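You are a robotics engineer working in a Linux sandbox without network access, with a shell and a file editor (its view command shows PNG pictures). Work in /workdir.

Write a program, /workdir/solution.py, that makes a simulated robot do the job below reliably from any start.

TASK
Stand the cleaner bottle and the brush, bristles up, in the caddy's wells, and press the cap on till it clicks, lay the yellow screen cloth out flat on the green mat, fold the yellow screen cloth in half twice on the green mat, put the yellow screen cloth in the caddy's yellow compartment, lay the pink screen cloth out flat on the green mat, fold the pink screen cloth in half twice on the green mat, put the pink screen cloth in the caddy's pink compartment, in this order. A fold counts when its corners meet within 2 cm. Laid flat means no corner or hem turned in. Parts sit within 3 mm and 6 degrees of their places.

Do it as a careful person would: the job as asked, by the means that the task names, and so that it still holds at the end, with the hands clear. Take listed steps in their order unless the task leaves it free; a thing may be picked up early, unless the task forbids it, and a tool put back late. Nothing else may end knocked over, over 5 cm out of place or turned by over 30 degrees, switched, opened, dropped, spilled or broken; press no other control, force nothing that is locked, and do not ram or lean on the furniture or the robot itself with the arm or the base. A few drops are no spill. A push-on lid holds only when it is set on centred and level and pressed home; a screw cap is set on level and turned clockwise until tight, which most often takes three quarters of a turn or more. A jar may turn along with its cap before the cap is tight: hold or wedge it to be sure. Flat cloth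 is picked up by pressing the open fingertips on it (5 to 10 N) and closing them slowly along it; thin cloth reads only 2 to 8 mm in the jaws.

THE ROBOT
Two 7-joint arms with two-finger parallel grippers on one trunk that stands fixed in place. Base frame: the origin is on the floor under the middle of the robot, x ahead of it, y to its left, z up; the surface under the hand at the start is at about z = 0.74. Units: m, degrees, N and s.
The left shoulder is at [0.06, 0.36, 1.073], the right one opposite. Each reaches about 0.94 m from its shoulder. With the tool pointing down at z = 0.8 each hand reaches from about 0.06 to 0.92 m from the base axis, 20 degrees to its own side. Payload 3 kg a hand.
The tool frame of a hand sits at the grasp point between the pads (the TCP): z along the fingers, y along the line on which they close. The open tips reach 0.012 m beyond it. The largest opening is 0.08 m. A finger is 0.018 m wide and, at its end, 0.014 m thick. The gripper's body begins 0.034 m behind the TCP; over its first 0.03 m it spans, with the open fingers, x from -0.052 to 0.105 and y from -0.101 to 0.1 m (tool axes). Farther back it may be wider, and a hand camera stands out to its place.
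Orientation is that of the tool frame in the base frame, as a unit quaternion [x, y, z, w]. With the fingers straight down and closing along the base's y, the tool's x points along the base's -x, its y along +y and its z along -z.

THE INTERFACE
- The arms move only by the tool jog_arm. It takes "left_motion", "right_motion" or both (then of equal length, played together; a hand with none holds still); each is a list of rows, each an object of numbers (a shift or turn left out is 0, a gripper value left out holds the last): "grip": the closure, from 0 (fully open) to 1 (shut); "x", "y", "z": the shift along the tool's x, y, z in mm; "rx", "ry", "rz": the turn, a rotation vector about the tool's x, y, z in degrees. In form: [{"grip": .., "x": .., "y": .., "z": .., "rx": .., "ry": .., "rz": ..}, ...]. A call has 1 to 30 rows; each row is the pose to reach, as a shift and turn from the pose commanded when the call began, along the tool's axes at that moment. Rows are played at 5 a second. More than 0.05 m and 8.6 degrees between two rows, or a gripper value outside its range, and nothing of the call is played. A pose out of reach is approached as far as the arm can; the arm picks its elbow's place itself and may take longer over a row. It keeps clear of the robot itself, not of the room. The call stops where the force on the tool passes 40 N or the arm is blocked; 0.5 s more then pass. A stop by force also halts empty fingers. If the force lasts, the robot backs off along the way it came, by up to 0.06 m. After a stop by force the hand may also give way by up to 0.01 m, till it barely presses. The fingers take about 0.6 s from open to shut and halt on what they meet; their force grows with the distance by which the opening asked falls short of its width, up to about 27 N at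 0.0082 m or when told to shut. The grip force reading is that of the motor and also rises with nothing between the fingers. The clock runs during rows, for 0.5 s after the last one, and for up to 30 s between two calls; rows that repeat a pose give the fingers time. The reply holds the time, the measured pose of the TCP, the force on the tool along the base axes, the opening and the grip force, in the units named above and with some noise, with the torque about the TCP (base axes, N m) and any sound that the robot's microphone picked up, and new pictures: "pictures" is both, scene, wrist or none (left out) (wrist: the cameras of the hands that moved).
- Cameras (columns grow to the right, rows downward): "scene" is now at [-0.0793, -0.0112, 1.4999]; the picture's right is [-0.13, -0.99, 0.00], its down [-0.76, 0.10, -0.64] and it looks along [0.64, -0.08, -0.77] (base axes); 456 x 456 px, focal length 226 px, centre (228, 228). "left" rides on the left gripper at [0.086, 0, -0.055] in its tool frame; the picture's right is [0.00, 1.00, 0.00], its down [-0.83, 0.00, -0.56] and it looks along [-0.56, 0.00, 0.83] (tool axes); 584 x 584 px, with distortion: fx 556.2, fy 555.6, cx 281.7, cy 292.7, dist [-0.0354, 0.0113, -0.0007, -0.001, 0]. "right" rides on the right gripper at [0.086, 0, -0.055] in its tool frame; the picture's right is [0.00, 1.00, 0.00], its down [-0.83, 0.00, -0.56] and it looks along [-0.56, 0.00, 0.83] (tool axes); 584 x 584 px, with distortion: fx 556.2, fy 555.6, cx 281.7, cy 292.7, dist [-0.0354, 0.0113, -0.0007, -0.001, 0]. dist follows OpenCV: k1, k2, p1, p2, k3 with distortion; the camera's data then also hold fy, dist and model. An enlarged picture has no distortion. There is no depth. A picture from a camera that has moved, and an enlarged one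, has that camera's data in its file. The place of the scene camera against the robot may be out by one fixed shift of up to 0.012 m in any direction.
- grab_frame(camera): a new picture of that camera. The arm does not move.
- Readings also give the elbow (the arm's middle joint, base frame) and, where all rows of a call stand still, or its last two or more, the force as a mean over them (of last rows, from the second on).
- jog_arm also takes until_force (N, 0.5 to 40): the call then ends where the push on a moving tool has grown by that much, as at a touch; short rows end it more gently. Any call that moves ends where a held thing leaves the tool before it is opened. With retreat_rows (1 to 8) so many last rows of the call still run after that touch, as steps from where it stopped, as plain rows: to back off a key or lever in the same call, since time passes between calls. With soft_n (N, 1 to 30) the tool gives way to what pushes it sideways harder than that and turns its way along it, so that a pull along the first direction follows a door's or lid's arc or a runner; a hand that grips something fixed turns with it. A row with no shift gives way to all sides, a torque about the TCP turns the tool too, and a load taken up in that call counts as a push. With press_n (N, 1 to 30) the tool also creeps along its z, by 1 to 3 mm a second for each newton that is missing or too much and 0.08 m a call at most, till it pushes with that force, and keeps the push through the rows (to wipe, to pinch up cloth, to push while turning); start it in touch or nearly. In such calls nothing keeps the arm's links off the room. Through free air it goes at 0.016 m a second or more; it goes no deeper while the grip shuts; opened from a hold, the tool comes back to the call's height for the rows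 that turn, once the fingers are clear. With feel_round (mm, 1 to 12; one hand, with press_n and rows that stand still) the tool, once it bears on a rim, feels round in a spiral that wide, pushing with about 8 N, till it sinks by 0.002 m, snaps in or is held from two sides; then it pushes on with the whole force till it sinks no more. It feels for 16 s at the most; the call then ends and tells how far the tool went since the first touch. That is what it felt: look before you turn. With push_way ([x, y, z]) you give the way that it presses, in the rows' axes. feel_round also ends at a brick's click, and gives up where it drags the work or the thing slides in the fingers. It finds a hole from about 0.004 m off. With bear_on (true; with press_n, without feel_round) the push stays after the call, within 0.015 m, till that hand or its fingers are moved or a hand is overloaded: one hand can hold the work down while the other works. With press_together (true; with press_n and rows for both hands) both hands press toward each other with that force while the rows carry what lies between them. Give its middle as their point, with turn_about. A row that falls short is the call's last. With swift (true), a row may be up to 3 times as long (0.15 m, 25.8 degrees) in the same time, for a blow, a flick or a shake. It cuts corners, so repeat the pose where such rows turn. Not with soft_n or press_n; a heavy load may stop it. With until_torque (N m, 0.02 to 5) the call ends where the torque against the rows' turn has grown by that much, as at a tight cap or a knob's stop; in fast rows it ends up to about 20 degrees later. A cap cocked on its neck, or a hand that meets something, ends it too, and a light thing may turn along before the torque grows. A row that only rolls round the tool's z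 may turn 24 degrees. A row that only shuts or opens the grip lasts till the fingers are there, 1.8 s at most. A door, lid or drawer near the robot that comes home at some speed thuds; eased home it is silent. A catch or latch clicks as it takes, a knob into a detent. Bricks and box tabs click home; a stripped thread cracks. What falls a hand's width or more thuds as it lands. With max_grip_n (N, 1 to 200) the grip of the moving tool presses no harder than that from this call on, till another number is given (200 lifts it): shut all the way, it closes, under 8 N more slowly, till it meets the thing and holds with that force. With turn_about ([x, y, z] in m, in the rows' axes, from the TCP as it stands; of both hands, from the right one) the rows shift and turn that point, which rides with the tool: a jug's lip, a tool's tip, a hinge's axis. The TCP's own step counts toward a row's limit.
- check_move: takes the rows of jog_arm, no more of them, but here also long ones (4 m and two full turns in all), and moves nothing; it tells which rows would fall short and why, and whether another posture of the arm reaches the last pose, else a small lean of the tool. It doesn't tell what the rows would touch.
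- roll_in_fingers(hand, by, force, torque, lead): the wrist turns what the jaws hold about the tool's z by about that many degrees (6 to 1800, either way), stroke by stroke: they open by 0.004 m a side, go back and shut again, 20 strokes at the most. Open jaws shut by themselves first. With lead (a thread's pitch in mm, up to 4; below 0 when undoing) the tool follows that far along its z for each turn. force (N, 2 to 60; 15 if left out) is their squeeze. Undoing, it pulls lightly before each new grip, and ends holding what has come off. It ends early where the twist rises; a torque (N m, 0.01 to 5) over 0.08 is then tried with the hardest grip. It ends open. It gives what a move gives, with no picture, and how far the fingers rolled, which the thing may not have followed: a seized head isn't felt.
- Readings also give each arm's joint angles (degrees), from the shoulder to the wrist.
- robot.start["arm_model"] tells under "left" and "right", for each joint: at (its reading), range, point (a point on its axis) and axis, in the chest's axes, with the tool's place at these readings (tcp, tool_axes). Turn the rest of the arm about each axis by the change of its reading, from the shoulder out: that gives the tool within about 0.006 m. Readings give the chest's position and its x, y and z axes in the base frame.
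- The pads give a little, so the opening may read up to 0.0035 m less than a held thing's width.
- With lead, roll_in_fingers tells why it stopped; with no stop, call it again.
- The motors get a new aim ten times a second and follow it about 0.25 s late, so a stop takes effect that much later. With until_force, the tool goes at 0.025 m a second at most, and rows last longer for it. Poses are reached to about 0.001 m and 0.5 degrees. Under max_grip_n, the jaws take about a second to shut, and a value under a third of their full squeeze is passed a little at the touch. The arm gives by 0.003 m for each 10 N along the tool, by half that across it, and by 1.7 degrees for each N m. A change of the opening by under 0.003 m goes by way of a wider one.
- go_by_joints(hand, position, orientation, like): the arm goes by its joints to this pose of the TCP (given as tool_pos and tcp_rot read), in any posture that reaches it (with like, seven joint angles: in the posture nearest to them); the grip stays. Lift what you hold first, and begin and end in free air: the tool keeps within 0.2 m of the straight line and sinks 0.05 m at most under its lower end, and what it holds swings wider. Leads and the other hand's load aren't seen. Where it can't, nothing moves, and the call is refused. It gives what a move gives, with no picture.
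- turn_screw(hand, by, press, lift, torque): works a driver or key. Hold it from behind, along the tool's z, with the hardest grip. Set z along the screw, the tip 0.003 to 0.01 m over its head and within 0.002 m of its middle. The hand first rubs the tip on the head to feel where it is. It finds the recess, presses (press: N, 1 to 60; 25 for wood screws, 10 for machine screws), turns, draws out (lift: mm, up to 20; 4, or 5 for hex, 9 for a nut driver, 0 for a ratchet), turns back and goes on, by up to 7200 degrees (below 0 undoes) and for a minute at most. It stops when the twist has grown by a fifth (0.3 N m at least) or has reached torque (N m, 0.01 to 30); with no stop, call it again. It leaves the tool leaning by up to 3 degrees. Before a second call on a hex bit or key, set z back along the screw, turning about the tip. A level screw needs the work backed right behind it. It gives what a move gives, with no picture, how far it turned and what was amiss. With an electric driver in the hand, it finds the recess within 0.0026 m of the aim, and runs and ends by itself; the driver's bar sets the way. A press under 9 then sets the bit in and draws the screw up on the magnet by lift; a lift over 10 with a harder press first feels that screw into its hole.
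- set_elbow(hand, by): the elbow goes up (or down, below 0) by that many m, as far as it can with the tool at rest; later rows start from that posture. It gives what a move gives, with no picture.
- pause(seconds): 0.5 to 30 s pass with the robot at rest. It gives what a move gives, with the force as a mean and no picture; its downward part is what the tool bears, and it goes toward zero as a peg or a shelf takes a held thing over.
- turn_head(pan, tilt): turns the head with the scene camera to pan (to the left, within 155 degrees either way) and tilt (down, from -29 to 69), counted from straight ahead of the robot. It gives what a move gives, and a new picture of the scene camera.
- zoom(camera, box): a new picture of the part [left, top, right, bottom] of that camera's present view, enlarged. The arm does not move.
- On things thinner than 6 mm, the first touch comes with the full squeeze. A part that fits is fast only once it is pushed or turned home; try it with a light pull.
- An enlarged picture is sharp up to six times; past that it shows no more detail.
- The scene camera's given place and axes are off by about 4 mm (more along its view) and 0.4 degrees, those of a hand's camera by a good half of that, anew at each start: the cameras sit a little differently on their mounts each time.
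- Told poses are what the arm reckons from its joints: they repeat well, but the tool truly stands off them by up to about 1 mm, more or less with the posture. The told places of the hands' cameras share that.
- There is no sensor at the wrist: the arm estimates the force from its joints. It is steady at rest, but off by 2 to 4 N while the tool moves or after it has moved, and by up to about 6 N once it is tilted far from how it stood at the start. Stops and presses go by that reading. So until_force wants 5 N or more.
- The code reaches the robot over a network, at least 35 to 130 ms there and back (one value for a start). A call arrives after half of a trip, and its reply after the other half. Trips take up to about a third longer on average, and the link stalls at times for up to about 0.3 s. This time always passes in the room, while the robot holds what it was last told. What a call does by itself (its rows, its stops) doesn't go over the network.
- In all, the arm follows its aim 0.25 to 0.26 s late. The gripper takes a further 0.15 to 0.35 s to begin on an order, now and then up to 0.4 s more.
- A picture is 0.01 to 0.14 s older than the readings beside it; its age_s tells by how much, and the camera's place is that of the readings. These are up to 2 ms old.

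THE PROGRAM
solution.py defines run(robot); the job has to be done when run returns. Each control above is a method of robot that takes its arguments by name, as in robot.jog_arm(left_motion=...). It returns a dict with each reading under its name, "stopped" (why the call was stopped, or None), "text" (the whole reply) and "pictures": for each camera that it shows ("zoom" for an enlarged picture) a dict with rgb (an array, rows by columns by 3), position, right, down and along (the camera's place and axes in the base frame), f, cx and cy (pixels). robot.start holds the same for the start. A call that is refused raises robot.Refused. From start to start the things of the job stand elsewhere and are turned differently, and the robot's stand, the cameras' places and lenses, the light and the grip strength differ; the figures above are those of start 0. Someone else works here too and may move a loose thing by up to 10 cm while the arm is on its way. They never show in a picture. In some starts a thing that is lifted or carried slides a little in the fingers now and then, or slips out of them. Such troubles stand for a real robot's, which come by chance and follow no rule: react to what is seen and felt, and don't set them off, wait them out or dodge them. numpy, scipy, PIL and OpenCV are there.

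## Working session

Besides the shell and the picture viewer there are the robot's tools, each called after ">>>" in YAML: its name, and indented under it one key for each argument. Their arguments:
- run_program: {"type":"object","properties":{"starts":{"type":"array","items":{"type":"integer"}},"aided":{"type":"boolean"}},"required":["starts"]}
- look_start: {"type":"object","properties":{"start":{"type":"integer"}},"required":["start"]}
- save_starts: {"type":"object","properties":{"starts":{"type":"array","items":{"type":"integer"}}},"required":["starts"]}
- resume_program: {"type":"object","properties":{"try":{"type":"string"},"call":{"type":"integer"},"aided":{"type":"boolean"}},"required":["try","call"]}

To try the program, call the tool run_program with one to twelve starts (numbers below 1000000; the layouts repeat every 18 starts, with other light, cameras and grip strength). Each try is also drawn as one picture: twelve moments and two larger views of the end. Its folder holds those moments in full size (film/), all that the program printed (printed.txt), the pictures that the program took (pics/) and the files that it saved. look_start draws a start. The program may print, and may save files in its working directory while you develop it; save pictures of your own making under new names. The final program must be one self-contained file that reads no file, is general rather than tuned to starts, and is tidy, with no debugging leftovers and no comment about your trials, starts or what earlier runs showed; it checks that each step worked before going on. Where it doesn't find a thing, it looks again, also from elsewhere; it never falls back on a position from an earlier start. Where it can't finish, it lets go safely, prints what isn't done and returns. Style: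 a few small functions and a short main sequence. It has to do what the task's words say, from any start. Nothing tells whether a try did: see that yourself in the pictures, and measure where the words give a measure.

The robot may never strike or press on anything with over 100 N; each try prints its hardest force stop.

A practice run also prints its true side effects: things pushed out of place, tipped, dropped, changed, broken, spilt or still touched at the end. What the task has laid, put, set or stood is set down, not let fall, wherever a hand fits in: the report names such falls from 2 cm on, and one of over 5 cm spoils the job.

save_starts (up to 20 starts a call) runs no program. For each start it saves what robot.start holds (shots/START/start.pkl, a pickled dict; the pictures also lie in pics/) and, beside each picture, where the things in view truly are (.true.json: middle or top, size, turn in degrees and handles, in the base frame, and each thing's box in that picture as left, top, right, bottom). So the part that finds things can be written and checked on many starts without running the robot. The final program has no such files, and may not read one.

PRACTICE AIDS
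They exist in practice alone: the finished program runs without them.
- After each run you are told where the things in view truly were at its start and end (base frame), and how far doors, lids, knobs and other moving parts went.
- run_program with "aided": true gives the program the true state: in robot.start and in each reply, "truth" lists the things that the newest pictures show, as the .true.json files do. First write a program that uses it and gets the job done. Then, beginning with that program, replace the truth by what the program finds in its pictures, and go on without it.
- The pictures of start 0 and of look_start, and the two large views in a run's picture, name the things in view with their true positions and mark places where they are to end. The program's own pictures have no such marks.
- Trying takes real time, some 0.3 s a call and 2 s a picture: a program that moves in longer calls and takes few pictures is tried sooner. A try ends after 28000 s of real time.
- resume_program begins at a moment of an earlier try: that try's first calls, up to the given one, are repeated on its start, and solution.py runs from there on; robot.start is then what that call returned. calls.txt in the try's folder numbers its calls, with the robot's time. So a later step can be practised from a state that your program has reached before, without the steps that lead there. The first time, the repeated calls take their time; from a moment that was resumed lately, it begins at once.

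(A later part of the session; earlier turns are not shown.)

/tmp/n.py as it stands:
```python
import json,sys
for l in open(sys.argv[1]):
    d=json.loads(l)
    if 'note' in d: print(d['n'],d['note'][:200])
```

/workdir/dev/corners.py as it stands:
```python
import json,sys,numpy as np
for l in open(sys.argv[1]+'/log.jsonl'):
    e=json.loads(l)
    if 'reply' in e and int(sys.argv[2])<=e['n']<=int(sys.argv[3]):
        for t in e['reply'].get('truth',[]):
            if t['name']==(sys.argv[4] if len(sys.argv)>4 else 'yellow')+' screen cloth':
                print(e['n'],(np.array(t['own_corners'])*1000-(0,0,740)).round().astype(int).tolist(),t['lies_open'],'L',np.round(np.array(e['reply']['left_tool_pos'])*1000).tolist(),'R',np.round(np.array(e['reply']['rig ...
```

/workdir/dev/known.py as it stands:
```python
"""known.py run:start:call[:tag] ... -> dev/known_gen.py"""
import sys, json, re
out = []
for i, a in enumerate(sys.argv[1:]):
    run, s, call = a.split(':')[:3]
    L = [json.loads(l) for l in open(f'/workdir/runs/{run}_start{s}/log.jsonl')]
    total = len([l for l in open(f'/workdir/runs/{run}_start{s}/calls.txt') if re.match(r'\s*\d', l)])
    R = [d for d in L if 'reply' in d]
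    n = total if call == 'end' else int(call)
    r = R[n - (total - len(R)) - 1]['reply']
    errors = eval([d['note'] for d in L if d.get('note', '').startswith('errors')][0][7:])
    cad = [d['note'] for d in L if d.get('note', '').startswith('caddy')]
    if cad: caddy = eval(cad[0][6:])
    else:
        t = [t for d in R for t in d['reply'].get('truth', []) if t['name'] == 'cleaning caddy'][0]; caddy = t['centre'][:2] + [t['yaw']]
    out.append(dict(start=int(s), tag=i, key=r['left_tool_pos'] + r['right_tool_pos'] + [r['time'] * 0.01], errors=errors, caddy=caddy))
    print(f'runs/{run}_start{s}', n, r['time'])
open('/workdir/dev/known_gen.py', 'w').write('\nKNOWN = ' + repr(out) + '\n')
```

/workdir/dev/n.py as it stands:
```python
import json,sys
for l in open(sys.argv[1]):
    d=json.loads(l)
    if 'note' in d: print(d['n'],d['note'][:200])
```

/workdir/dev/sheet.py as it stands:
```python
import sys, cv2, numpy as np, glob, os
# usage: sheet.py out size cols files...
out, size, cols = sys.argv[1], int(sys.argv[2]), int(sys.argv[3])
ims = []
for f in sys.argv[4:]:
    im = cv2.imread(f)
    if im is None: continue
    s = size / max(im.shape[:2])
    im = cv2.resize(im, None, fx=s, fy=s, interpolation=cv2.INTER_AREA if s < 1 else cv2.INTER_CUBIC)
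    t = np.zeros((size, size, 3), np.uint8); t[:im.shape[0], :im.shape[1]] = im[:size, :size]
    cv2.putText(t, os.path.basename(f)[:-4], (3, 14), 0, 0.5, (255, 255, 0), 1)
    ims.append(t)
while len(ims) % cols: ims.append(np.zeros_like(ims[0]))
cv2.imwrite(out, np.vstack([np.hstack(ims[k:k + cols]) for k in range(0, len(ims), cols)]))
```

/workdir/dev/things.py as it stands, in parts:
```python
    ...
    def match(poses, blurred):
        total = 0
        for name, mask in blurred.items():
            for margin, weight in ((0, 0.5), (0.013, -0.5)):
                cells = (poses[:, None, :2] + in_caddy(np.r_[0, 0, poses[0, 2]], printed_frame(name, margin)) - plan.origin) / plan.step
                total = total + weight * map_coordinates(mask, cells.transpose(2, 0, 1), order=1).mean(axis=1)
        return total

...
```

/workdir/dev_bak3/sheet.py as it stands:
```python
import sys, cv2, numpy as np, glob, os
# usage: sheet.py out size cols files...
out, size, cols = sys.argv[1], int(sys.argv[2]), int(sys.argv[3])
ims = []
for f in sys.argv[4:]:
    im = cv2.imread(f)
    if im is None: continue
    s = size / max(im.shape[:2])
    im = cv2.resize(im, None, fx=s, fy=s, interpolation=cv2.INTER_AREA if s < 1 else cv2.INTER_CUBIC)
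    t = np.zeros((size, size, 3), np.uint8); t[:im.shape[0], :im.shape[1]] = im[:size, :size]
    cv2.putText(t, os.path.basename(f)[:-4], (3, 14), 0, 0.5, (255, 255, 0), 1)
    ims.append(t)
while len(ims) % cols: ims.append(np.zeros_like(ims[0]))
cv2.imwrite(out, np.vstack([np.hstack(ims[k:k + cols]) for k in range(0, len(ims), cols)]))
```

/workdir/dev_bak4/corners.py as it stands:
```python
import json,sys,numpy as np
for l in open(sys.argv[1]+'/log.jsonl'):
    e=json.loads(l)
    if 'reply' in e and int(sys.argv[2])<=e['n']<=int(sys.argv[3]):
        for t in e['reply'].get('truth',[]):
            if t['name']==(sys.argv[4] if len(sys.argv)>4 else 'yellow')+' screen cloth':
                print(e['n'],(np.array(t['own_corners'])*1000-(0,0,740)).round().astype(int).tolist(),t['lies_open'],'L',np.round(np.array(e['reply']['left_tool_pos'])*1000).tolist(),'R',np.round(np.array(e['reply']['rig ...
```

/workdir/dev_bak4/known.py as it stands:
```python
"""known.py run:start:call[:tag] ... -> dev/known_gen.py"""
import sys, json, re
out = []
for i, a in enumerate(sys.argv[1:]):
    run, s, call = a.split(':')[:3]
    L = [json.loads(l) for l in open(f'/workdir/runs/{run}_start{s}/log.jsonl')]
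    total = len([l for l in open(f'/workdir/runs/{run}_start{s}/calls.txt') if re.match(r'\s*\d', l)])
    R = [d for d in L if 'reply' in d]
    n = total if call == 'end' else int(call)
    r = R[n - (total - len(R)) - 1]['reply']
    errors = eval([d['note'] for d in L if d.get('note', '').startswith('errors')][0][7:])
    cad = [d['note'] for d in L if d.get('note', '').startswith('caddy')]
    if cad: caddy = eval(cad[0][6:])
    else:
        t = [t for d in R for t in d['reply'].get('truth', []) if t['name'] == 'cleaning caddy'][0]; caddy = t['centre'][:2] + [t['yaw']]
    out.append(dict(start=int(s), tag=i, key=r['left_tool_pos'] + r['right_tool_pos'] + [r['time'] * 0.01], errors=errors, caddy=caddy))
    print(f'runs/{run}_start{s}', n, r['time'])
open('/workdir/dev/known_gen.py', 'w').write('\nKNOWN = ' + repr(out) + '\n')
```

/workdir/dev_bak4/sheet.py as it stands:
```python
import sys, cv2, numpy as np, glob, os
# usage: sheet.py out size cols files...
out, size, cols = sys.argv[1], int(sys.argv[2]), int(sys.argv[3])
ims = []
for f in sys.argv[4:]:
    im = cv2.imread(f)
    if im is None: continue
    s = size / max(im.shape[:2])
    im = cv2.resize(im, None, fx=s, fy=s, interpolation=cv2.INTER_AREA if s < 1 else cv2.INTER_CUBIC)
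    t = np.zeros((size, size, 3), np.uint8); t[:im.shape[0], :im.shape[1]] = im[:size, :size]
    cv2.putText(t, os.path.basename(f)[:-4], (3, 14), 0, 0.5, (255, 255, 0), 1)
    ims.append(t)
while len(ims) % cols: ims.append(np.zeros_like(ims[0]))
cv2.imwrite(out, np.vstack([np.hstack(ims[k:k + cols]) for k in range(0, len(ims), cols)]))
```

```bash
cd /workdir && cat dev/notes.py dev/seq.py && for s in 36 37 38 39 40 41 42 43 44 45 46 47; do echo "== $s"; python3 dev/n.py runs/039_start$s/log.jsonl | grep -E "variant|DONE|lowered|felt" | cut -c1-70 | tr '\n' ';' | sed 's/standing the//g; s/None//g'; echo; done
```

```text
import sys, json, re
run, pat = sys.argv[1], sys.argv[2]
for s in sys.argv[3:]:
    out = []
    for l in open(f'/workdir/runs/{run}_start{s}/log.jsonl'):
        d = json.loads(l)
        if 'note' in d and re.match(pat, d['note']): out.append(f"[{d['n']}]" + d['note'])
        if 'reply' in d and d['reply'].get('stopped') and re.match(pat, 'stop'): out.append(f"[{d['n']}]stop " + str(d['reply']['stopped'])[:50])
    print(s, ' | '.join(out))
import sys, glob, cv2, numpy as np, re
run, size, first, count = sys.argv[1], int(sys.argv[2]), int(sys.argv[3]), int(sys.argv[4])
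rows = []
for s in sys.argv[5:]:
    row = []
    for i in range(first, first + count):
        im = cv2.imread(f'/workdir/runs/{run}_start{s}/o{i}.jpg') if glob.glob(f'/workdir/runs/{run}_start{s}/o{i}.jpg') else None
        im = np.zeros((size, size, 3), np.uint8) if im is None else cv2.resize(im, (size, size), interpolation=cv2.INTER_AREA)
        cv2.putText(im, f'{s}.{i}', (2, 13), 0, 0.45, (255, 255, 0), 1); row.append(im)
    rows.append(np.hstack(row))
cv2.imwrite('/workdir/view/a.png', np.vstack(rows))
== 36
0 variant (0.003, 0.02) (0.0025, 0) 0;4 DONE finding the mat and the  13;10 lowered 0.0283 ;12 lowered 0.0005 ;15 DONE  bottle in i 32;21 lowered 0.0007 ;25 DONE  brush in it 52;31 lowered 0.0035 ;32 felt 0.0024 snap;34 DONE pressing the cap on 75;
== 37
0 variant (0.012, 0.02) (0, 0) 0;4 DONE finding the mat and the  13;10 lowered 0.0006 ;13 DONE  bottle in i 30;19 lowered 0.0294 ;21 lowered 0.0287 ;23 lowered 0.0004 ;27 DONE  brush in it 55;33 lowered 0.0032 ;34 felt 0.002 snap;36 DONE pressing the cap on 75;
== 38
0 variant (0.003, 0.02) (0.0025, 0) 15;4 DONE finding the mat and the  14;10 lowered 0.0013 ;13 DONE  bottle in i 31;19 lowered -0.0005 ;23 DONE  brush in it 53;29 lowered 0.012 ;30 felt 0.0025 snap;32 DONE pressing the cap on 73;
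== 39
0 variant (0.012, 0.02) (0, 0) 15;4 DONE finding the mat and the  13;10 lowered 0.0013 ;13 DONE  bottle in i 29;19 lowered 0.0293 ;21 lowered 0.0291 ;23 lowered 0.0309 ;25 lowered 0.03 ;27 lowered 0.0324 ;29 lowered 0.0317 ;31 lowered 0.0323 ;33 lowered 0.0319 ;35 lowered 0.032 ;37 lowered 0.0325 ;39 lowered 0.0303 ;41 lowered 0.0325 ;43 lowered 0.0322 ;45 lowered 0.0319 ;47 lowered 0.0324 ;49 lowered 0.0304 ;51 lowered 0.0327 ;53 lowered 0.0314 ;55 lowered 0.0329 ;57 lowered 0.0008 ;65 lowered 0.0005 ;69 DONE  brush in it 108;75 lowered 0.0132 ;76 felt 0.0022 snap;78 DONE pressing the cap on 127;
== 40
0 variant (0.003, 0.02) (0.0025, 0) 0;4 DONE finding the mat and the  14;10 lowered 0.0003 ;13 DONE  bottle in i 31;19 lowered 0.0007 ;23 DONE  brush in it 52;29 lowered 0.0117 ;30 felt 0.0022 snap;32 DONE pressing the cap on 71;
== 41
0 variant (0.012, 0.02) (0, 0) 0;4 DONE finding the mat and the  14;10 lowered 0.0006 ;13 DONE  bottle in i 30;19 lowered 0.0292 ;21 lowered 0.0005 ;25 DONE  brush in it 53;31 lowered 0.0129 ;32 felt 0.0022 snap;34 DONE pressing the cap on 73;
== 42
0 variant (0.003, 0.02) (0.0025, 0) 15;4 DONE finding the mat and the  13;10 lowered 0.0329 ;12 lowered 0.0011 ;15 DONE  bottle in i 31;21 lowered -0.0005 ;25 DONE  brush in it 51;31 lowered 0.0129 ;32 felt 0.0027 snap;34 DONE pressing the cap on 70;105 DONE folding the yellow cloth 277;
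== 43
0 variant (0.012, 0.02) (0, 0) 15;4 DONE finding the mat and the  13;10 lowered 0.0005 ;13 DONE  bottle in i 29;19 lowered 0.0294 ;21 lowered 0.0319 ;23 lowered 0.0314 ;25 lowered 0.0319 ;27 lowered 0.031 ;29 lowered 0.0304 ;31 lowered 0.0008 ;35 DONE  brush in it 63;41 lowered 0.0023 snap;43 DONE pressing the cap on 81;
== 44
0 variant (0.003, 0.02) (0.0025, 0) 0;4 DONE finding the mat and the  14;10 lowered -0.0002 ;13 DONE  bottle in i 30;19 lowered 0.0003 ;22 DONE  brush in it 48;28 lowered 0.0029 snap;30 DONE pressing the cap on 65;
== 45
0 variant (0.012, 0.02) (0, 0) 0;4 DONE finding the mat and the  13;10 lowered 0.0005 ;13 DONE  bottle in i 30;19 lowered -0.0003 ;23 DONE  brush in it 50;29 lowered 0.0117 ;30 felt 0.0002 snap;32 DONE pressing the cap on 69;
== 46
0 variant (0.003, 0.02) (0.0025, 0) 15;4 DONE finding the mat and the  13;10 lowered 0.0006 ;13 DONE  bottle in i 31;19 lowered 0.0007 ;22 DONE  brush in it 49;28 lowered 0.0032 ;29 felt 0.002 snap;31 DONE pressing the cap on 68;
== 47
0 variant (0.012, 0.02) (0, 0) 15;4 DONE finding the mat and the  13;10 lowered 0.0 ;13 DONE  bottle in i 29;19 lowered 0.0004 ;23 DONE  brush in it 49;29 lowered 0.0031 ;30 felt 0.002 snap;32 DONE pressing the cap on 70;
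```

```bash
cd /workdir && cat > dev/tl.py <<'E'
"""tl.py RUN starts... : compact timeline of looks and acts"""
import sys, json, re
run = sys.argv[1]
for s in sys.argv[2:]:
    out = []
    for l in open(f'/workdir/runs/{run}_start{s}/log.jsonl'):
        if not l.startswith('{"note'): continue
        t = json.loads(l)['note']
        if t.startswith('seen'):
            m = re.match(r'seen (\d+) (\w+) +(\S*) ?a(\S+) m(\d+)', t); out.append(f"{m[1]}{m[2][0]}:{m[4][1:] if m[4][0]=='0' else m[4]}/{m[5]}")
        elif t.startswith('act'): out[-1:] = [out[-1] + '>' + ' '.join(t.split()[2:])] if out else []
        elif t.startswith(('MISS', 'LOST')): out.append(t[:4] + '(' + ','.join(str(round(float(x) * 1000, 1)) for x in t.split()[1:]) + ')')
    print(s, ' '.join(out))
E
python3 dev/tl.py 039 36 37 38 39 40 41 42 43 44 45 46 47
```

```text
36 0p:.25/60>aside 1y:.20/33>drag 2y:.35/138>c0.4 3y:.55/78>h0.9 4y:.65/51>c2.1 5y:.97/14>c2.5 6y:.95/24>c2.5 7y:.99/5>fold1 8y:.51/4>fold2 9y:.26/6>stow 10y:.26/6>stow 11y:.26/6>stow 12y:.26/6> 13y:.26/7>h0.3 14y:.26/16>h0.4 15y:.28/36>drag MISS(0.0) 16y:.31/47>drag MISS(55.9) 17y:.31/44>drag 18y:.19/20>drag 19y:.24/27>drag MISS(0.0) 20y:.26/19>drag MISS(55.9) 21y:.27/41>drag MISS(55.9) 22y:.26/36>drag 23y:.30/29>drag MISS(55.9) 24y:.28/37>drag MISS(55.9)
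37 0p:.30/37>drag 1p:.24/28>aside 2y:.21/34>drag 3y:.35/96>h0.8 4y:.65/13>c2.0 5y:.94/31>c2.3 6y:.92/25>c2.5 7y:.95/30>c2.6 8y:.96/28>c2.4 9y:.99/22>c2.4 10y:.95/30>c2.5 MISS(0.0,2.6) 11y:.96/28>c2.5 12y:.96/25>c2.3 13y:.95/21>c2.6
38 0p:.34/37>drag 1p:.22/22>aside 2y:.20/34>drag 3y:.30/46>drag 4y:.39/46>h0.4 5y:.58/55>c0.9 6y:.86/8>c1.5 7y:.85/6>c1.6 8y:.80/17>c1.5 9y:.81/16>h0.9 10y:.79/7>drag 11y:.36/57>h0.6 12y:.53/39>c1.3 13y:.87/4>c1.2
39 0p:.27/41>drag 1p:.21/47>aside 2y:.21/36>drag 3y:.36/72>x0.1 4y:.59/79>c1.1 5y:.87/21>c1.8 6y:.80/32>c1.7 7y:.79/17>h1.0 8y:.82/12>c2.2 9y:.99/9>fold1 10y:.51/6>fold2 11y:.27/28> 12y:.27/27>drag 13y:.38/50>drag 14y:.28/25>drag 15y:.48/43>x0.2 16y:.68/59>c2.2 17y:.96/26>c2.4 18y:1.00/3>fold1 19y:.51/5>fold2 MISS(0.0,0.0) 20y:.52/5>fold2 MISS(0.0,0.0) 21y:.52/5>end
40 0p:.27/41>drag 1p:.22/31>aside 2y:.21/35>drag 3y:.48/64>x0.2 4y:.50/65>h0.2 5y:.45/36>h0.3 6y:.48/38>x0.2 7y:.78/5>c2.5 8y:1.01/4>fold1 9y:.52/8>fold2 MISS(13.7,4.2) 10y:.51/11>fold2 MISS(3.0,3.8) 11y:.47/15> 12y:.47/16>c1.8 13y:.52/20>c1.5 14y:.52/51>h1.0 MISS(0.0,2.9) 15y:.53/80>h1.0 16y:.39/31>h0.8 17y:.53/25>c0.6 MISS(0.0,2.7) 18y:.55/20>h0.6 19y:.61/17>c2.0 MISS(0.2,2.7) 20y:.62/12>c2.3 21y:1.01/8>fold1 22y:.52/8>fold2 23y:.26/7>stow 24y:.26/7>stow 25y:.27/7>end
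41 0p:.28/40>drag 1p:.21/29>drag 2p:.23/29>aside 3y:.21/34>drag 4y:.40/44>x0.2 5y:.47/27>h0.4 6y:.49/35>h0.2 7y:.67/31>c2.2 8y:.61/85>h1.0 9y:.60/32>c1.1 10y:.86/27>c2.4 11y:.83/28>c1.6 12y:.84/31>h0.9 13y:.83/28>c2.5 14y:.81/24>drag
42 0p:.30/45>aside 1y:.21/34>drag 2y:.36/103>c0.7 MISS(0.0,2.6) 3y:.38/164>c1.2 4y:.65/16>c2.4 5y:1.00/5>fold1 6y:.51/8>fold2 7y:.27/8>stow 8y:.29/5>stowed 9p:.30/46>drag 10p:.40/87>x0.1 11p:.50/53>h0.8 12p:.49/19>h0.5 13p:.56/42>c1.8 14p:.92/21>c2.3 15p:.98/7>fold1 16p:.51/6>fold2 MISS(79.8,79.8) 17p:.51/7>fold2 18p:.26/6>stow
43 0p:.37/65>drag 1p:.22/34>aside 2y:.21/34>drag 3y:.36/84>c0.9 4y:.40/23>c1.3 5y:.76/31>h0.7 6y:.99/6>fold1 7y:.51/6>fold2 8y:.26/16> 9y:.26/16>h0.1 10y:.13/59>drag MISS(56.1) 11y:.17/28>drag MISS(56.1) 12y:.24/24>drag 13y:.39/77>x0.1 14y:.62/30>h0.7 15y:.92/20>c2.3 16y:.95/22>c2.5 17y:.98/12>fold1 18y:.50/8>fold2 MISS(15.2,4.0) 19y:.49/15>end
44 0p:.27/40>drag 1p:.25/46>drag 2p:.24/45>aside 3y:.21/36>drag 4y:.40/46>x0.2 5y:.47/35>h0.4 6y:.39/69>h0.7 7y:.50/90>h0.9 8y:.52/33>c1.0 MISS(55.6,56.0) 9y:.51/31>c1.2 MISS(69.6,69.9) 10y:.51/34>h0.9 MISS(55.6,56.0) 11y:.51/31>h0.9 MISS(69.6,69.9) 12y:.51/26>drag MISS(55.6) 13y:.51/32>drag MISS(55.6) 14y:.51/33>drag MISS(55.6)
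45 0p:.27/41>drag 1p:.19/62>aside 2y:.21/33>drag 3y:.45/22>c0.6 4y:.98/8>fold1 5y:.50/6>fold2 6y:.27/26> 7y:.27/25>h0.2 8y:.28/26>drag 9y:.36/28>x0.1 10y:.70/47>c2.7 11y:.93/26>c2.4 12y:.94/24>c2.6 13y:.93/24>c2.5 14y:.92/26>c2.5 15y:1.00/3>fold1 16y:.51/6>fold2 MISS(3.5,1.8) 17y:.49/17>end
46 0p:.35/44>aside 1y:.21/34>drag 2y:.42/48>c0.5 MISS(0.0,2.8) 3y:.47/95>c1.0 MISS(0.0,4.8) 4y:.44/92>h0.6 MISS(0.0,2.3) 5y:.46/117>h0.3 MISS(0.0,3.5) 6y:.50/114>drag 7y:.36/44>h0.2 MISS(10.3,0.0) 8y:.37/43>h0.2 9y:.58/93>c2.3 10y:.98/9>fold1 11y:.51/5>fold2 12y:.27/17> 13y:.27/17>h0.3 14y:.23/17>drag 15y:.22/24>drag 16y:.39/25>h0.4 17y:.28/34>h0.6 18y:.93/27>c2.1 19y:.95/20>c1.6 20y:.99/6>fold1 21y:.51/14>end
47 0p:.30/67>aside 1y:.21/34>drag 2y:.36/138>c0.8 3y:.58/43>h0.8 4y:.61/36>h1.0 MISS(2.6,0.0) 5y:.63/34>h0.9 6y:.98/15>c1.8 7y:1.00/5>fold1 8y:.50/10>fold2 MISS(13.9,4.3) 9y:.51/5>fold2 MISS(2.6,3.6) 10y:.47/22> 11y:.47/21>c1.8 12y:.51/10>c2.0 13y:.57/39>h0.9 14y:.62/73>h0.6 15y:.70/33>h0.9 16y:.89/16>c2.3 17y:.91/20>c2.1 18y:.93/26>c2.3 19y:.92/22>c2.5 MISS(2.6,0.0) 20y:.96/16>c0.9 21y:.96/22>c1.4 22y:1.01/3>fold1 23y:.52/7>fold2 MISS(14.9,4.3) 24y:.51/4>fold2 MISS(1.9,3.1) 25y:.46/7>end
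```

```bash
cd /workdir && python3 dev/seq.py 039 160 3 12 36 37 38 39 41 45
```

```text
(no output)
```

View /workdir/view/a.png

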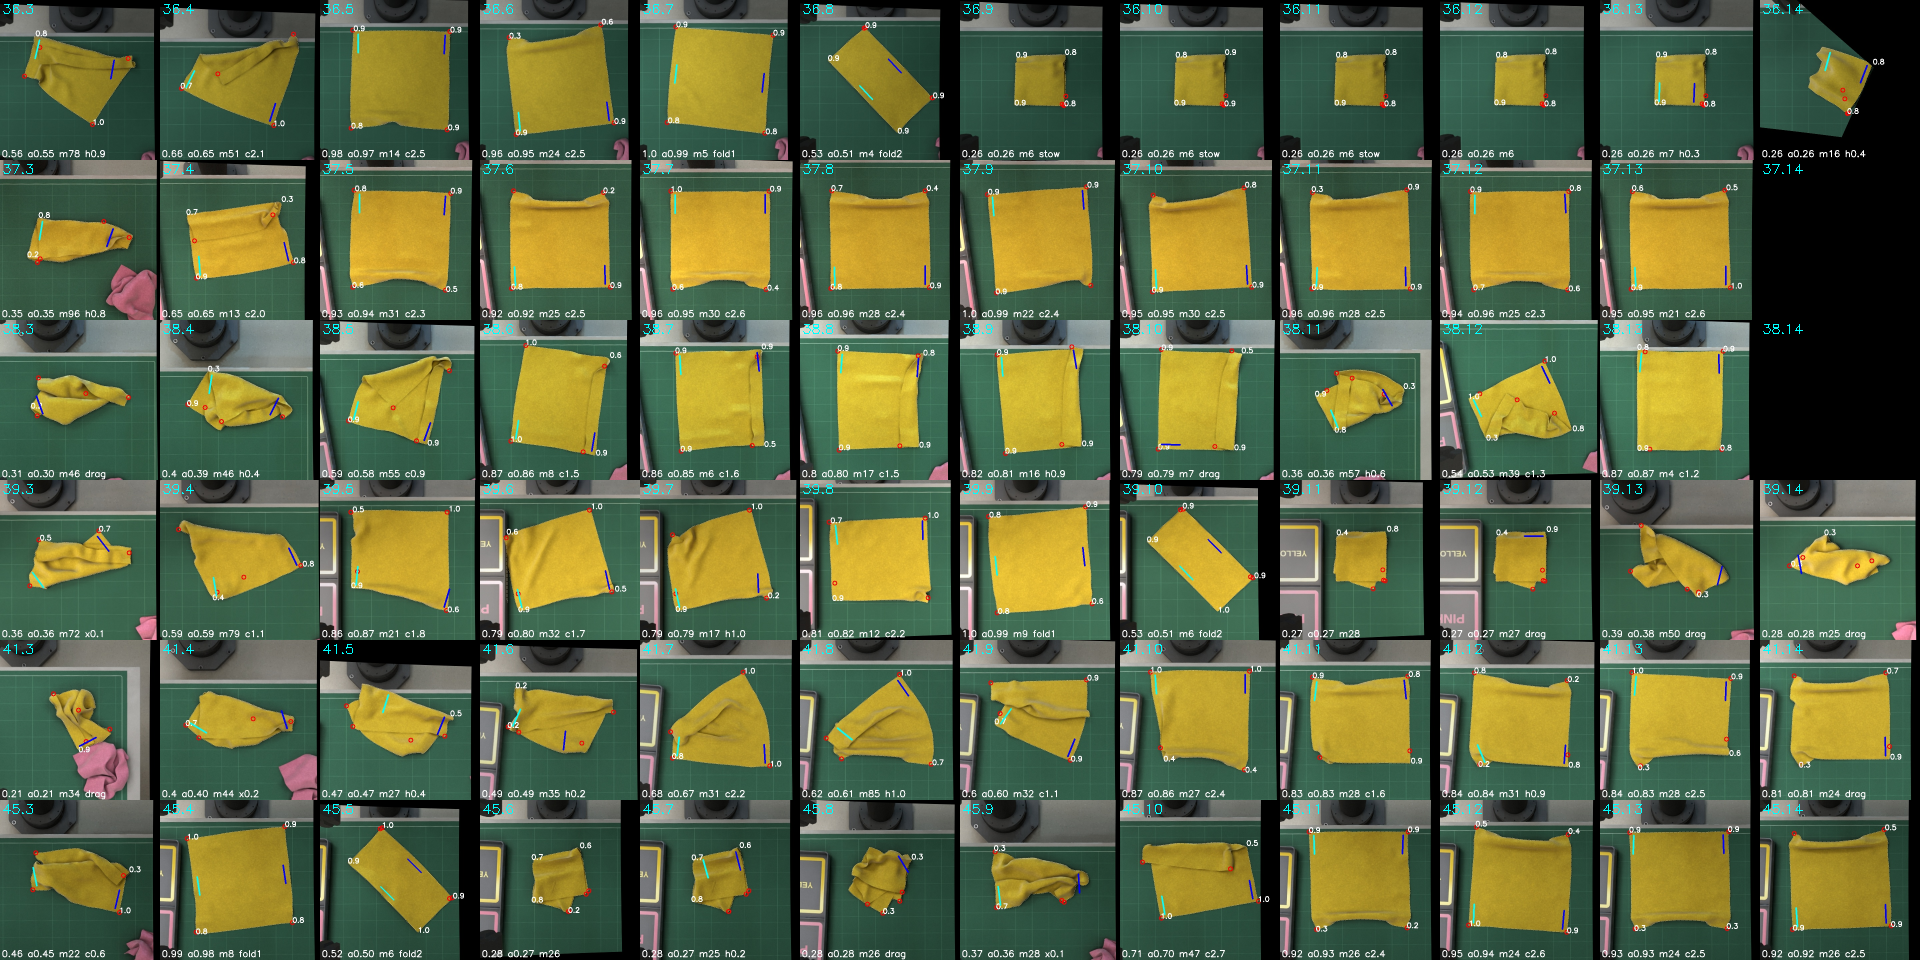

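```bash
cd /workdir && cat > dev/folds.py <<'E'
"""folds.py RUN starts... : the truth after each fold"""
import sys, json, re, numpy as np
from itertools import combinations
run = sys.argv[1]
for s in sys.argv[2:]:
    N = [json.loads(l) for l in open(f'/workdir/runs/{run}_start{s}/log.jsonl') if l.startswith('{"note')]
    print('==', s, [d['note'] for d in N if d['note'].startswith('variant')])
    act, extra = None, []
    for d in N:
        t = d['note']
        if t.startswith('act'): act, extra, n0 = (t.split() + [''])[2], [], d['n']
        elif t.startswith(('held', 'hang', 'laid', 'MISS', 'over')): extra.append(t.split()[0] + ' ' + ' '.join(str(round(float(x) * 1000, 1)) for x in t.split()[1:3] if x[0] == '0'))
        elif t.startswith('shape') and act in ('fold1', 'fold2', 'stow'):
            print('  ', n0, act, '|'.join(extra), '->', t[6:])
E
python3 dev/folds.py 039 36 39 40 42 43 45 46 47
```

```text
== 36 ['variant (0.003, 0.02) (0.0025, 0) 0']
   101 fold1 held 2.6 2.6|hang 2.6 2.6|laid 2.6 2.6 -> 8 yellow 0.53 [2, 5, 291, 291, 292, 293] [149, 300, 150, 294] 4
   110 fold2 held 4.1 6.3|hang 4.1 6.3|laid 5.6 7.0 -> 9 yellow 0.26 [3, 6, 7, 26, 27, 29] [145, 155, 155, 147] 6
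   122 stow held 0.0 -> 10 yellow 0.26 [3, 6, 7, 26, 27, 29] [145, 155, 156, 147] 6
   128 stow held 0.0 -> 11 yellow 0.26 [3, 6, 7, 26, 27, 29] [144, 154, 156, 147] 6
   134 stow held 0.0 -> 12 yellow 0.26 [3, 6, 7, 26, 27, 29] [145, 154, 156, 147] 6
== 39 ['variant (0.012, 0.02) (0, 0) 15']
   168 fold1 held 2.3 2.3|hang 2.3 2.3|laid 2.3 2.3 -> 10 yellow 0.53 [8, 8, 286, 291, 293, 298] [148, 300, 150, 300] 6
   178 fold2 held 3.8 5.7|hang 3.8 5.7|laid 3.8 6.1 -> 11 yellow 0.27 [5, 31, 34, 40, 43, 64] [144, 153, 176, 154] 28
   253 fold1 held 2.5 2.1|hang 2.5 2.3|laid 2.9 2.3 -> 19 yellow 0.52 [2, 10, 293, 295, 297, 299] [148, 301, 148, 301] 5
   264 fold2 MISS 0.0 0.0 -> 20 yellow 0.54 [2, 9, 293, 295, 296, 298] [151, 301, 151, 299] 5
   272 fold2 MISS 0.0 0.0 -> 21 yellow 0.54 [2, 8, 293, 295, 296, 298] [151, 300, 150, 300] 5
== 40 ['variant (0.003, 0.02) (0.0025, 0) 0']
   110 fold1 held 2.7 2.7|hang 2.7 2.7|laid 2.7 2.7 -> 9 yellow 0.52 [9, 9, 290, 292, 298, 301] [149, 300, 150, 304] 8
   119 fold2 MISS 13.7 4.2 -> 10 yellow 0.53 [8, 13, 285, 291, 297, 303] [149, 294, 150, 308] 11
   128 fold2 MISS 3.0 3.8 -> 11 yellow 0.47 [7, 28, 223, 226, 251, 254] [152, 289, 150, 262] 15
   229 fold1 held 2.7 2.7|hang 2.7 2.7|laid 2.7 2.7 -> 22 yellow 0.52 [1, 9, 293, 294, 294, 295] [151, 302, 151, 299] 8
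   239 fold2 held 3.6 7.8|hang 3.6 7.6|laid 3.6 8.4 -> 23 yellow 0.27 [5, 9, 11, 28, 37, 38] [150, 143, 157, 158] 7
   250 stow held 0.0 -> 24 yellow 0.27 [6, 7, 9, 26, 31, 34] [149, 142, 158, 163] 7
   256 stow held 0.0 -> 25 yellow 0.27 [6, 7, 10, 26, 32, 35] [150, 143, 157, 165] 7
== 42 ['variant (0.003, 0.02) (0.0025, 0) 15']
   76 fold1 held 2.6 2.6|hang 2.6 2.6|laid 2.6 2.9 -> 6 yellow 0.52 [9, 12, 290, 296, 297, 303] [147, 293, 151, 305] 8
   85 fold2 held 3.9 4.4|hang 3.9 4.4|laid 4.4 4.9 -> 7 yellow 0.28 [8, 11, 13, 16, 21, 27] [153, 153, 149, 157] 8
   96 stow held 4.7|over 4.4 0.0 -> 8 yellow 0.27 [2, 3, 5, 10, 12, 14] [150, 165, 155, 166] 5
   171 fold1 held 2.6 2.6|hang 2.6 2.6|laid 2.9 2.6 -> 16 pink 0.52 [8, 11, 289, 293, 295, 299] [146, 298, 149, 298] 6
   180 fold2 MISS 79.8 79.8 -> 17 pink 0.52 [8, 11, 289, 293, 295, 299] [147, 297, 149, 298] 7
   182 fold2 held 4.4 4.7|hang 4.4 4.7|laid 4.9 4.7 -> 18 pink 0.28 [4, 4, 4, 14, 16, 17] [150, 151, 155, 152] 6
== 43 ['variant (0.012, 0.02) (0, 0) 15']
   97 fold1 held 2.2 2.2|hang 2.2 2.2|laid 2.2 2.2 -> 7 yellow 0.52 [7, 9, 286, 293, 294, 301] [148, 300, 147, 300] 6
   108 fold2 held 3.3 4.4|hang 3.3 4.4|laid 4.2 4.8 -> 8 yellow 0.27 [6, 15, 21, 53, 55, 67] [150, 150, 154, 148] 16
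   203 fold1 held 2.2 2.2|hang 2.2 2.2|laid 2.2 2.2 -> 18 yellow 0.52 [5, 8, 292, 296, 298, 302] [144, 292, 151, 303] 8
   214 fold2 MISS 15.2 4.0 -> 19 yellow 0.51 [4, 13, 287, 290, 298, 301] [149, 271, 151, 307] 15
== 45 ['variant (0.012, 0.02) (0, 0) 0']
   64 fold1 held 2.4 2.4|hang 2.4 2.4|laid 2.8 2.4 -> 5 yellow 0.52 [7, 8, 293, 295, 297, 299] [147, 293, 150, 298] 6
   74 fold2 held 3.2 5.9|hang 3.2 5.9|laid 3.2 7.7 -> 6 yellow 0.28 [7, 13, 74, 75, 86, 88] [172, 135, 128, 176] 26
   172 fold1 held 2.4 2.4|hang 2.4 2.4|laid 2.4 2.4 -> 16 yellow 0.52 [3, 6, 294, 296, 298, 301] [151, 296, 148, 298] 6
   182 fold2 MISS 3.5 1.8 -> 17 yellow 0.51 [14, 24, 255, 269, 274, 288] [152, 296, 145, 289] 17
== 46 ['variant (0.003, 0.02) (0.0025, 0) 15']
   117 fold1 held 2.5 2.5|hang 2.5 2.5|laid 2.8 2.8 -> 11 yellow 0.51 [7, 7, 291, 294, 294, 296] [150, 296, 151, 297] 5
   126 fold2 held 3.9 8.3|hang 3.9 8.0|laid 5.7 8.3 -> 12 yellow 0.28 [10, 12, 22, 45, 52, 62] [142, 149, 169, 155] 17
   213 fold1 held 2.8 2.5|hang 2.8 2.5|laid 2.8 3.0 -> 21 yellow 0.52 [21, 23, 276, 294, 294, 311] [150, 294, 147, 318] 14
== 47 ['variant (0.012, 0.02) (0, 0) 15']
   96 fold1 held 2.4 2.4|hang 2.4 2.4|laid 2.6 2.4 -> 8 yellow 0.52 [5, 6, 289, 290, 292, 293] [146, 297, 149, 298] 10
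   107 fold2 MISS 13.9 4.3 -> 9 yellow 0.51 [4, 5, 286, 286, 291, 291] [150, 297, 147, 297] 5
   121 fold2 MISS 2.6 3.6 -> 10 yellow 0.48 [19, 21, 220, 235, 241, 256] [153, 302, 145, 262] 22
   258 fold1 held 2.4 2.2|hang 2.4 2.2|laid 2.4 2.4 -> 23 yellow 0.53 [7, 8, 290, 296, 297, 303] [149, 297, 151, 305] 7
   269 fold2 MISS 14.9 4.3 -> 24 yellow 0.53 [3, 13, 285, 287, 298, 300] [148, 297, 150, 302] 4
   281 fold2 MISS 1.9 3.1 -> 25 yellow 0.48 [6, 10, 261, 267, 270, 276] [147, 268, 150, 279] 7
```

```bash
cd /workdir
ls; ls dev_bak*/ | head -80 | tr '\n' ' '; ls runs/024_start3; python3 dev/corners.py runs/034_start3 0 30 | cut -c1-200; python3 dev/corners.py runs/035_start3 0 14 | cut -c1-200
```

```text
__pycache__
dev
dev_bak3
dev_bak4
pics
runs
shots
solution.py
start0
view
dev_bak3/: an1.py blank.png cam.py cloth.py core.py devlib.py e1.py e2.py e3.py e4.py e5.py e6.py e7.py e8.py e9.py f1.py f2.py f3.py g1.py grid.sh hooks.py k0.py k1.py k2.py k3.py kit.py known.py known_gen.py lib0.py logger.py mk.sh mk2.sh mock.py notes.py off.py prim0.py seq.py sheet.py showlog.py skills.py things.py vis0.py  dev_bak4/: an1.py an2.py an3.py blank.png cam.py cloth.py core.py corners.py devlib.py e1.py e2.py e3.py e4.py e5.py e6.py e7.py e8.py e9.py f1.py f2.py f3.py fold.py g1.py grid.sh h1.py h2.py hooks.py k0.py k1.py k2.py k3.py kit.py known.py known_gen.py lib0.py calls.txt
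film
film.png
log.jsonl
o0.jpg
o1.jpg
o10.jpg
o11.jpg
o12.jpg
o13.jpg
o2.jpg
o3.jpg
o4.jpg
o5.jpg
o6.jpg
o7.jpg
o8.jpg
o9.jpg
pics
printed.txt
ring0.npy
ring1.npy
ring10.npy
ring11.npy
ring12.npy
ring13.npy
ring2.npy
ring3.npy
ring4.npy
ring5.npy
ring6.npy
ring7.npy
ring8.npy
ring9.npy
solution.py
1 [[418, 40, 1], [414, 42, 1], [624, 253, 2], [629, 248, 1]] 0.51 L [570.0, 40.0, 1099.0] R [450.0, -273.0, 1031.0]
2 [[418, 40, 1], [414, 42, 1], [624, 253, 2], [629, 248, 1]] 0.51 L [528.0, 138.0, 823.0] R [612.0, 57.0, 821.0]
3 [[418, 40, 1], [415, 42, 1], [624, 253, 2], [629, 248, 1]] 0.52 L [527.0, 138.0, 761.0] R [612.0, 58.0, 760.0]
4 [[441, 63, 1], [439, 65, 2], [602, 231, 2], [606, 227, 1]] 0.42 L [530.0, 137.0, 756.0] R [612.0, 60.0, 756.0]
5 [[440, 64, 1], [438, 65, 2], [601, 230, 2], [606, 227, 1]] 0.42 L [528.0, 137.0, 776.0] R [611.0, 59.0, 773.0]
6 [[442, 70, 1], [440, 71, 2], [594, 229, 2], [599, 226, 1]] 0.4 L [530.0, 136.0, 784.0] R [612.0, 59.0, 783.0]
7 [[652, 69, 34], [656, 75, 39], [660, 73, 40], [662, 66, 32]] 0.06 L [660.0, 58.0, 920.0] R [660.0, -56.0, 920.0]
8 [[580, 73, 2], [569, 79, 2], [579, 81, 4], [581, 74, 3]] 0.24 L [462.0, 58.0, 765.0] R [460.0, -56.0, 761.0]
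9 [[584, 72, 2], [573, 79, 2], [584, 79, 4], [585, 73, 3]] 0.26 L [462.0, 57.0, 766.0] R [460.0, -57.0, 760.0]
10 [[584, 72, 2], [573, 79, 2], [584, 79, 4], [585, 72, 3]] 0.26 L [460.0, 59.0, 826.0] R [460.0, -57.0, 832.0]
11 [[584, 72, 2], [573, 79, 2], [584, 79, 4], [585, 72, 3]] 0.26 L [504.0, -59.0, 1092.0] R [450.0, -274.0, 1030.0]
1 [[418, 40, 1], [414, 42, 1], [624, 253, 2], [629, 248, 1]] 0.51 L [570.0, 40.0, 1099.0] R [450.0, -273.0, 1031.0]
2 [[418, 40, 1], [414, 42, 1], [624, 253, 2], [629, 248, 1]] 0.51 L [527.0, 138.0, 823.0] R [612.0, 58.0, 822.0]
3 [[418, 40, 1], [415, 42, 1], [624, 253, 2], [629, 248, 1]] 0.52 L [528.0, 138.0, 761.0] R [612.0, 58.0, 760.0]
4 [[440, 62, 1], [439, 63, 2], [602, 231, 2], [607, 227, 1]] 0.42 L [530.0, 136.0, 756.0] R [612.0, 60.0, 756.0]
5 [[439, 63, 1], [437, 64, 2], [602, 230, 2], [607, 227, 1]] 0.42 L [528.0, 137.0, 762.0] R [609.0, 59.0, 760.0]
6 [[441, 69, 1], [439, 71, 2], [592, 229, 2], [597, 226, 1]] 0.4 L [530.0, 136.0, 784.0] R [612.0, 59.0, 783.0]
7 [[652, 70, 33], [658, 77, 43], [663, 71, 39], [662, 63, 30]] 0.07 L [660.0, 58.0, 919.0] R [660.0, -57.0, 919.0]
8 [[589, 74, 1], [575, 82, 1], [585, 81, 4], [593, 70, 2]] 0.25 L [460.0, 58.0, 766.0] R [460.0, -57.0, 765.0]
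9 [[590, 74, 1], [576, 82, 2], [586, 81, 4], [594, 70, 1]] 0.27 L [461.0, 57.0, 767.0] R [460.0, -57.0, 765.0]
10 [[590, 74, 1], [576, 82, 2], [586, 81, 4], [594, 70, 1]] 0.27 L [460.0, 59.0, 830.0] R [460.0, -57.0, 833.0]
11 [[590, 74, 1], [576, 82, 2], [586, 81, 4], [594, 70, 1]] 0.27 L [505.0, -59.0, 1096.0] R [451.0, -273.0, 1030.0]
12 [[590, 74, 1], [576, 82, 2], [586, 81, 4], [594, 70, 1]] 0.27 L [450.0, 278.0, 1030.0] R [445.0, -0.0, 768.0]
13 [[595, 79, 1], [582, 86, 2], [570, 95, 1], [600, 75, 2]] 0.26 L [450.0, 278.0, 1031.0] R [468.0, -2.0, 757.0]
14 [[597, 79, 2], [582, 86, 2], [543, 107, 1], [601, 75, 2]] 0.27 L [450.0, 278.0, 1031.0] R [470.0, -2.0, 767.0]
```

```bash
cd /workdir && python3 dev/sheet.py view/a.png 480 4 runs/039_start37/o{5,6,9}.jpg runs/039_start45/o{11,12}.jpg runs/039_start41/o{10,12}.jpg runs/039_start36/o6.jpg
```

```text
(no output)
```

View /workdir/view/a.png

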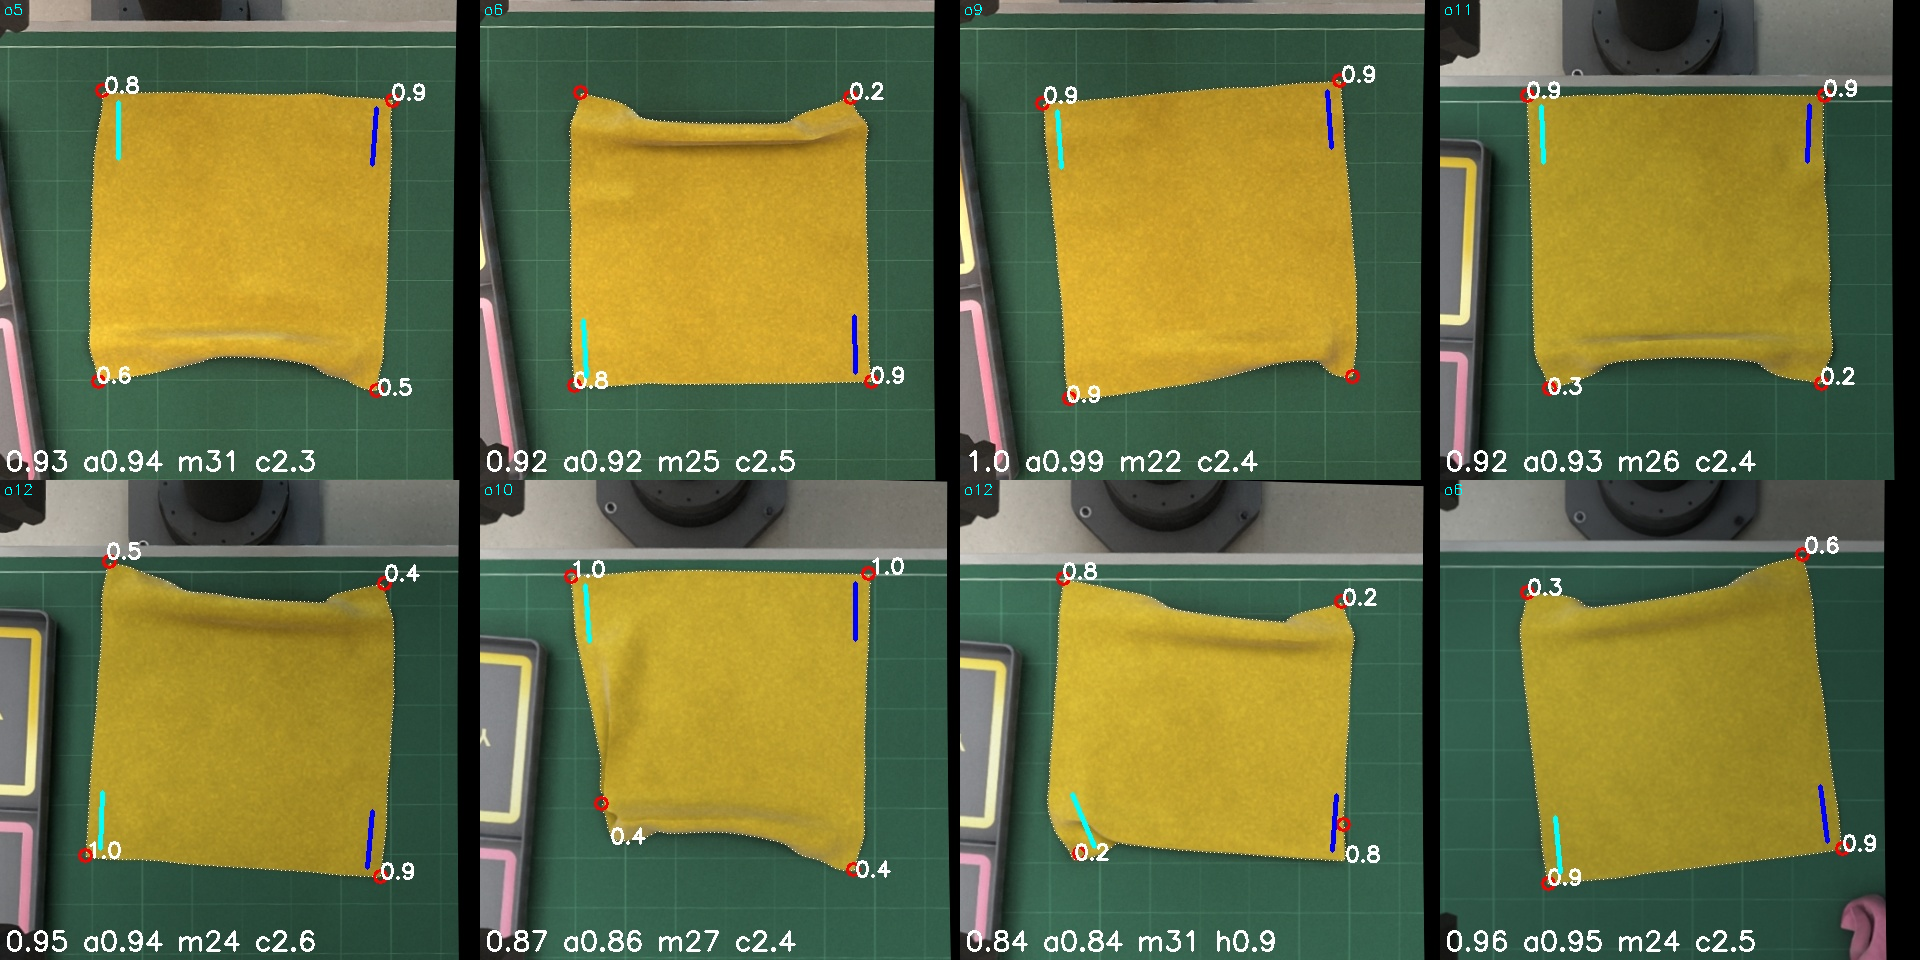

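```bash
cd /workdir && f=runs/024_start3/solution.py; a=$(grep -n "^def pinch" $f | cut -d: -f1); sed -n "$((a-28)),$((a+32))p" $f; a=$(grep -n "^def spread" $f | cut -d: -f1); sed -n "$a,$((a+42))p" $f; grep -n "^P = " $f; tail -24 $f; python3 dev/notes.py 039 'gap' 37 45 42 | cut -c1-900;  python3 dev/notes.py 024 'gap' 3 4 | cut -c1-600
```

```text
                   for block in blocks for p in fingers)

    def can_hold(self, spots):
        left, right = spots['left'].at, spots['right'].at
        angle, gap = pair_angle(left, right), dist(left, right)
        yaws = [wrap(spots[hand].across + 90, angle - 90 * side, 180) for hand, side in SIDE.items()]
        twist = max(abs(yaw - angle + 90 * side) for yaw, side in zip(yaws, SIDE.values()))
        return (abs(angle) < (62 if gap > 0.2 else 50) and gap > 0.095 + 0.002 * twist
                and all(abs(yaw + 80 * side) < 90 for yaw, side in zip(yaws, SIDE.values()))
                and all(self.can_pinch(hand, spot) for hand, spot in spots.items()))


# ---------------------------------------------------------------- handling cloth

def slide_rows(bench, hand, openings, shift):
    """Rows that take the fingers through the openings while the hand shifts along with them."""
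    pose = bench.pose(hand)
    parts = np.r_[0, (np.array(openings[:-1]) - openings[0]) / (openings[-1] - openings[0])]
    path = np.array([[*(pose[:2] + part * shift), *pose[2:]] for part in parts])
    if not np.any(shift):
        path[-2::-2, 3] += 0.6      # a row without any motion would wait for the fingers
    return [{**row, 'grip': closure(opening)} for row, opening in zip(bench.rows(hand, path, None), openings)]


def holding(bench, hands):
    return [hand for hand in hands if bench.width(hand) > 0.0009]


def pinch(bench, spots, span=SPAN, force=7, rise=0.03):
    """Presses the open fingertips on the cloth, closes them slowly and lifts a little. True if every hand has cloth."""
    angle, pitch = 0, 0
    if len(spots) == 2:
        angle, pitch = pair_angle(spots['left'].at, spots['right'].at), lean(dist(spots['left'].at, spots['right'].at))
    goals = {hand: [bench.rest_pose(hand)] for hand in SIDE}
    for hand, spot in spots.items():
        yaw = wrap(spot.across + 90, angle - (90 if len(spots) == 2 else 80) * SIDE[hand], 180)
        goals[hand] = [(*spot.at, TOUCH + 0.07, yaw, pitch, 0)]
    bench.move(goals, opening=span, max_grip_n=200)
    if any(dist(bench.pose(hand), spot.at) > 0.006 for hand, spot in spots.items()):
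        return False
    bench.move({hand: [(*spot.at, TOUCH + 0.008)] for hand, spot in spots.items()}, speed=0.16)
    openings = [span] * 4 + list(np.linspace(span, 0, 8)[1:]) + [0, 0]
    bench.jog(**{hand + '_motion': slide_rows(bench, hand, openings, spot.shift) for hand, spot in spots.items()},
              press_n=force)
    bench.move({hand: [(KEEP, KEEP, TOUCH + rise)] for hand in spots}, speed=0.06, opening=0, max_grip_n=P['grip'])
    return len(holding(bench, spots)) == len(spots)


def smooth_out(bench, shifts, span=SPAN, force=4, first=0):
    """Opens the fingers while they press on the cloth, which spreads what they had pinched up, and lifts them."""
    openings = [first] * 3 + list(np.linspace(first, span, 6)[1:]) + [span] * 2
    bench.jog(**{hand + '_motion': slide_rows(bench, hand, openings, shift) for hand, shift in shifts.items()},
              press_n=force, max_grip_n=200)
    bench.move({hand: [(KEEP, KEEP, TOUCH + 0.08)] for hand in shifts})


def put_back(bench, spots, span=SPAN):
    if all(dist(bench.pose(hand), spot.at + spot.shift) < 0.02 and bench.pose(hand)[2] < TOUCH + 0.05
           for hand, spot in spots.items()):
        bench.move({hand: [(KEEP, KEEP, TOUCH + 0.005)] for hand in spots}, speed=0.08)
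        smooth_out(bench, {hand: -spot.shift for hand, spot in spots.items()}, span, 7)bash: 613
781: arithmetic syntax error in expression (error token is "781")
```

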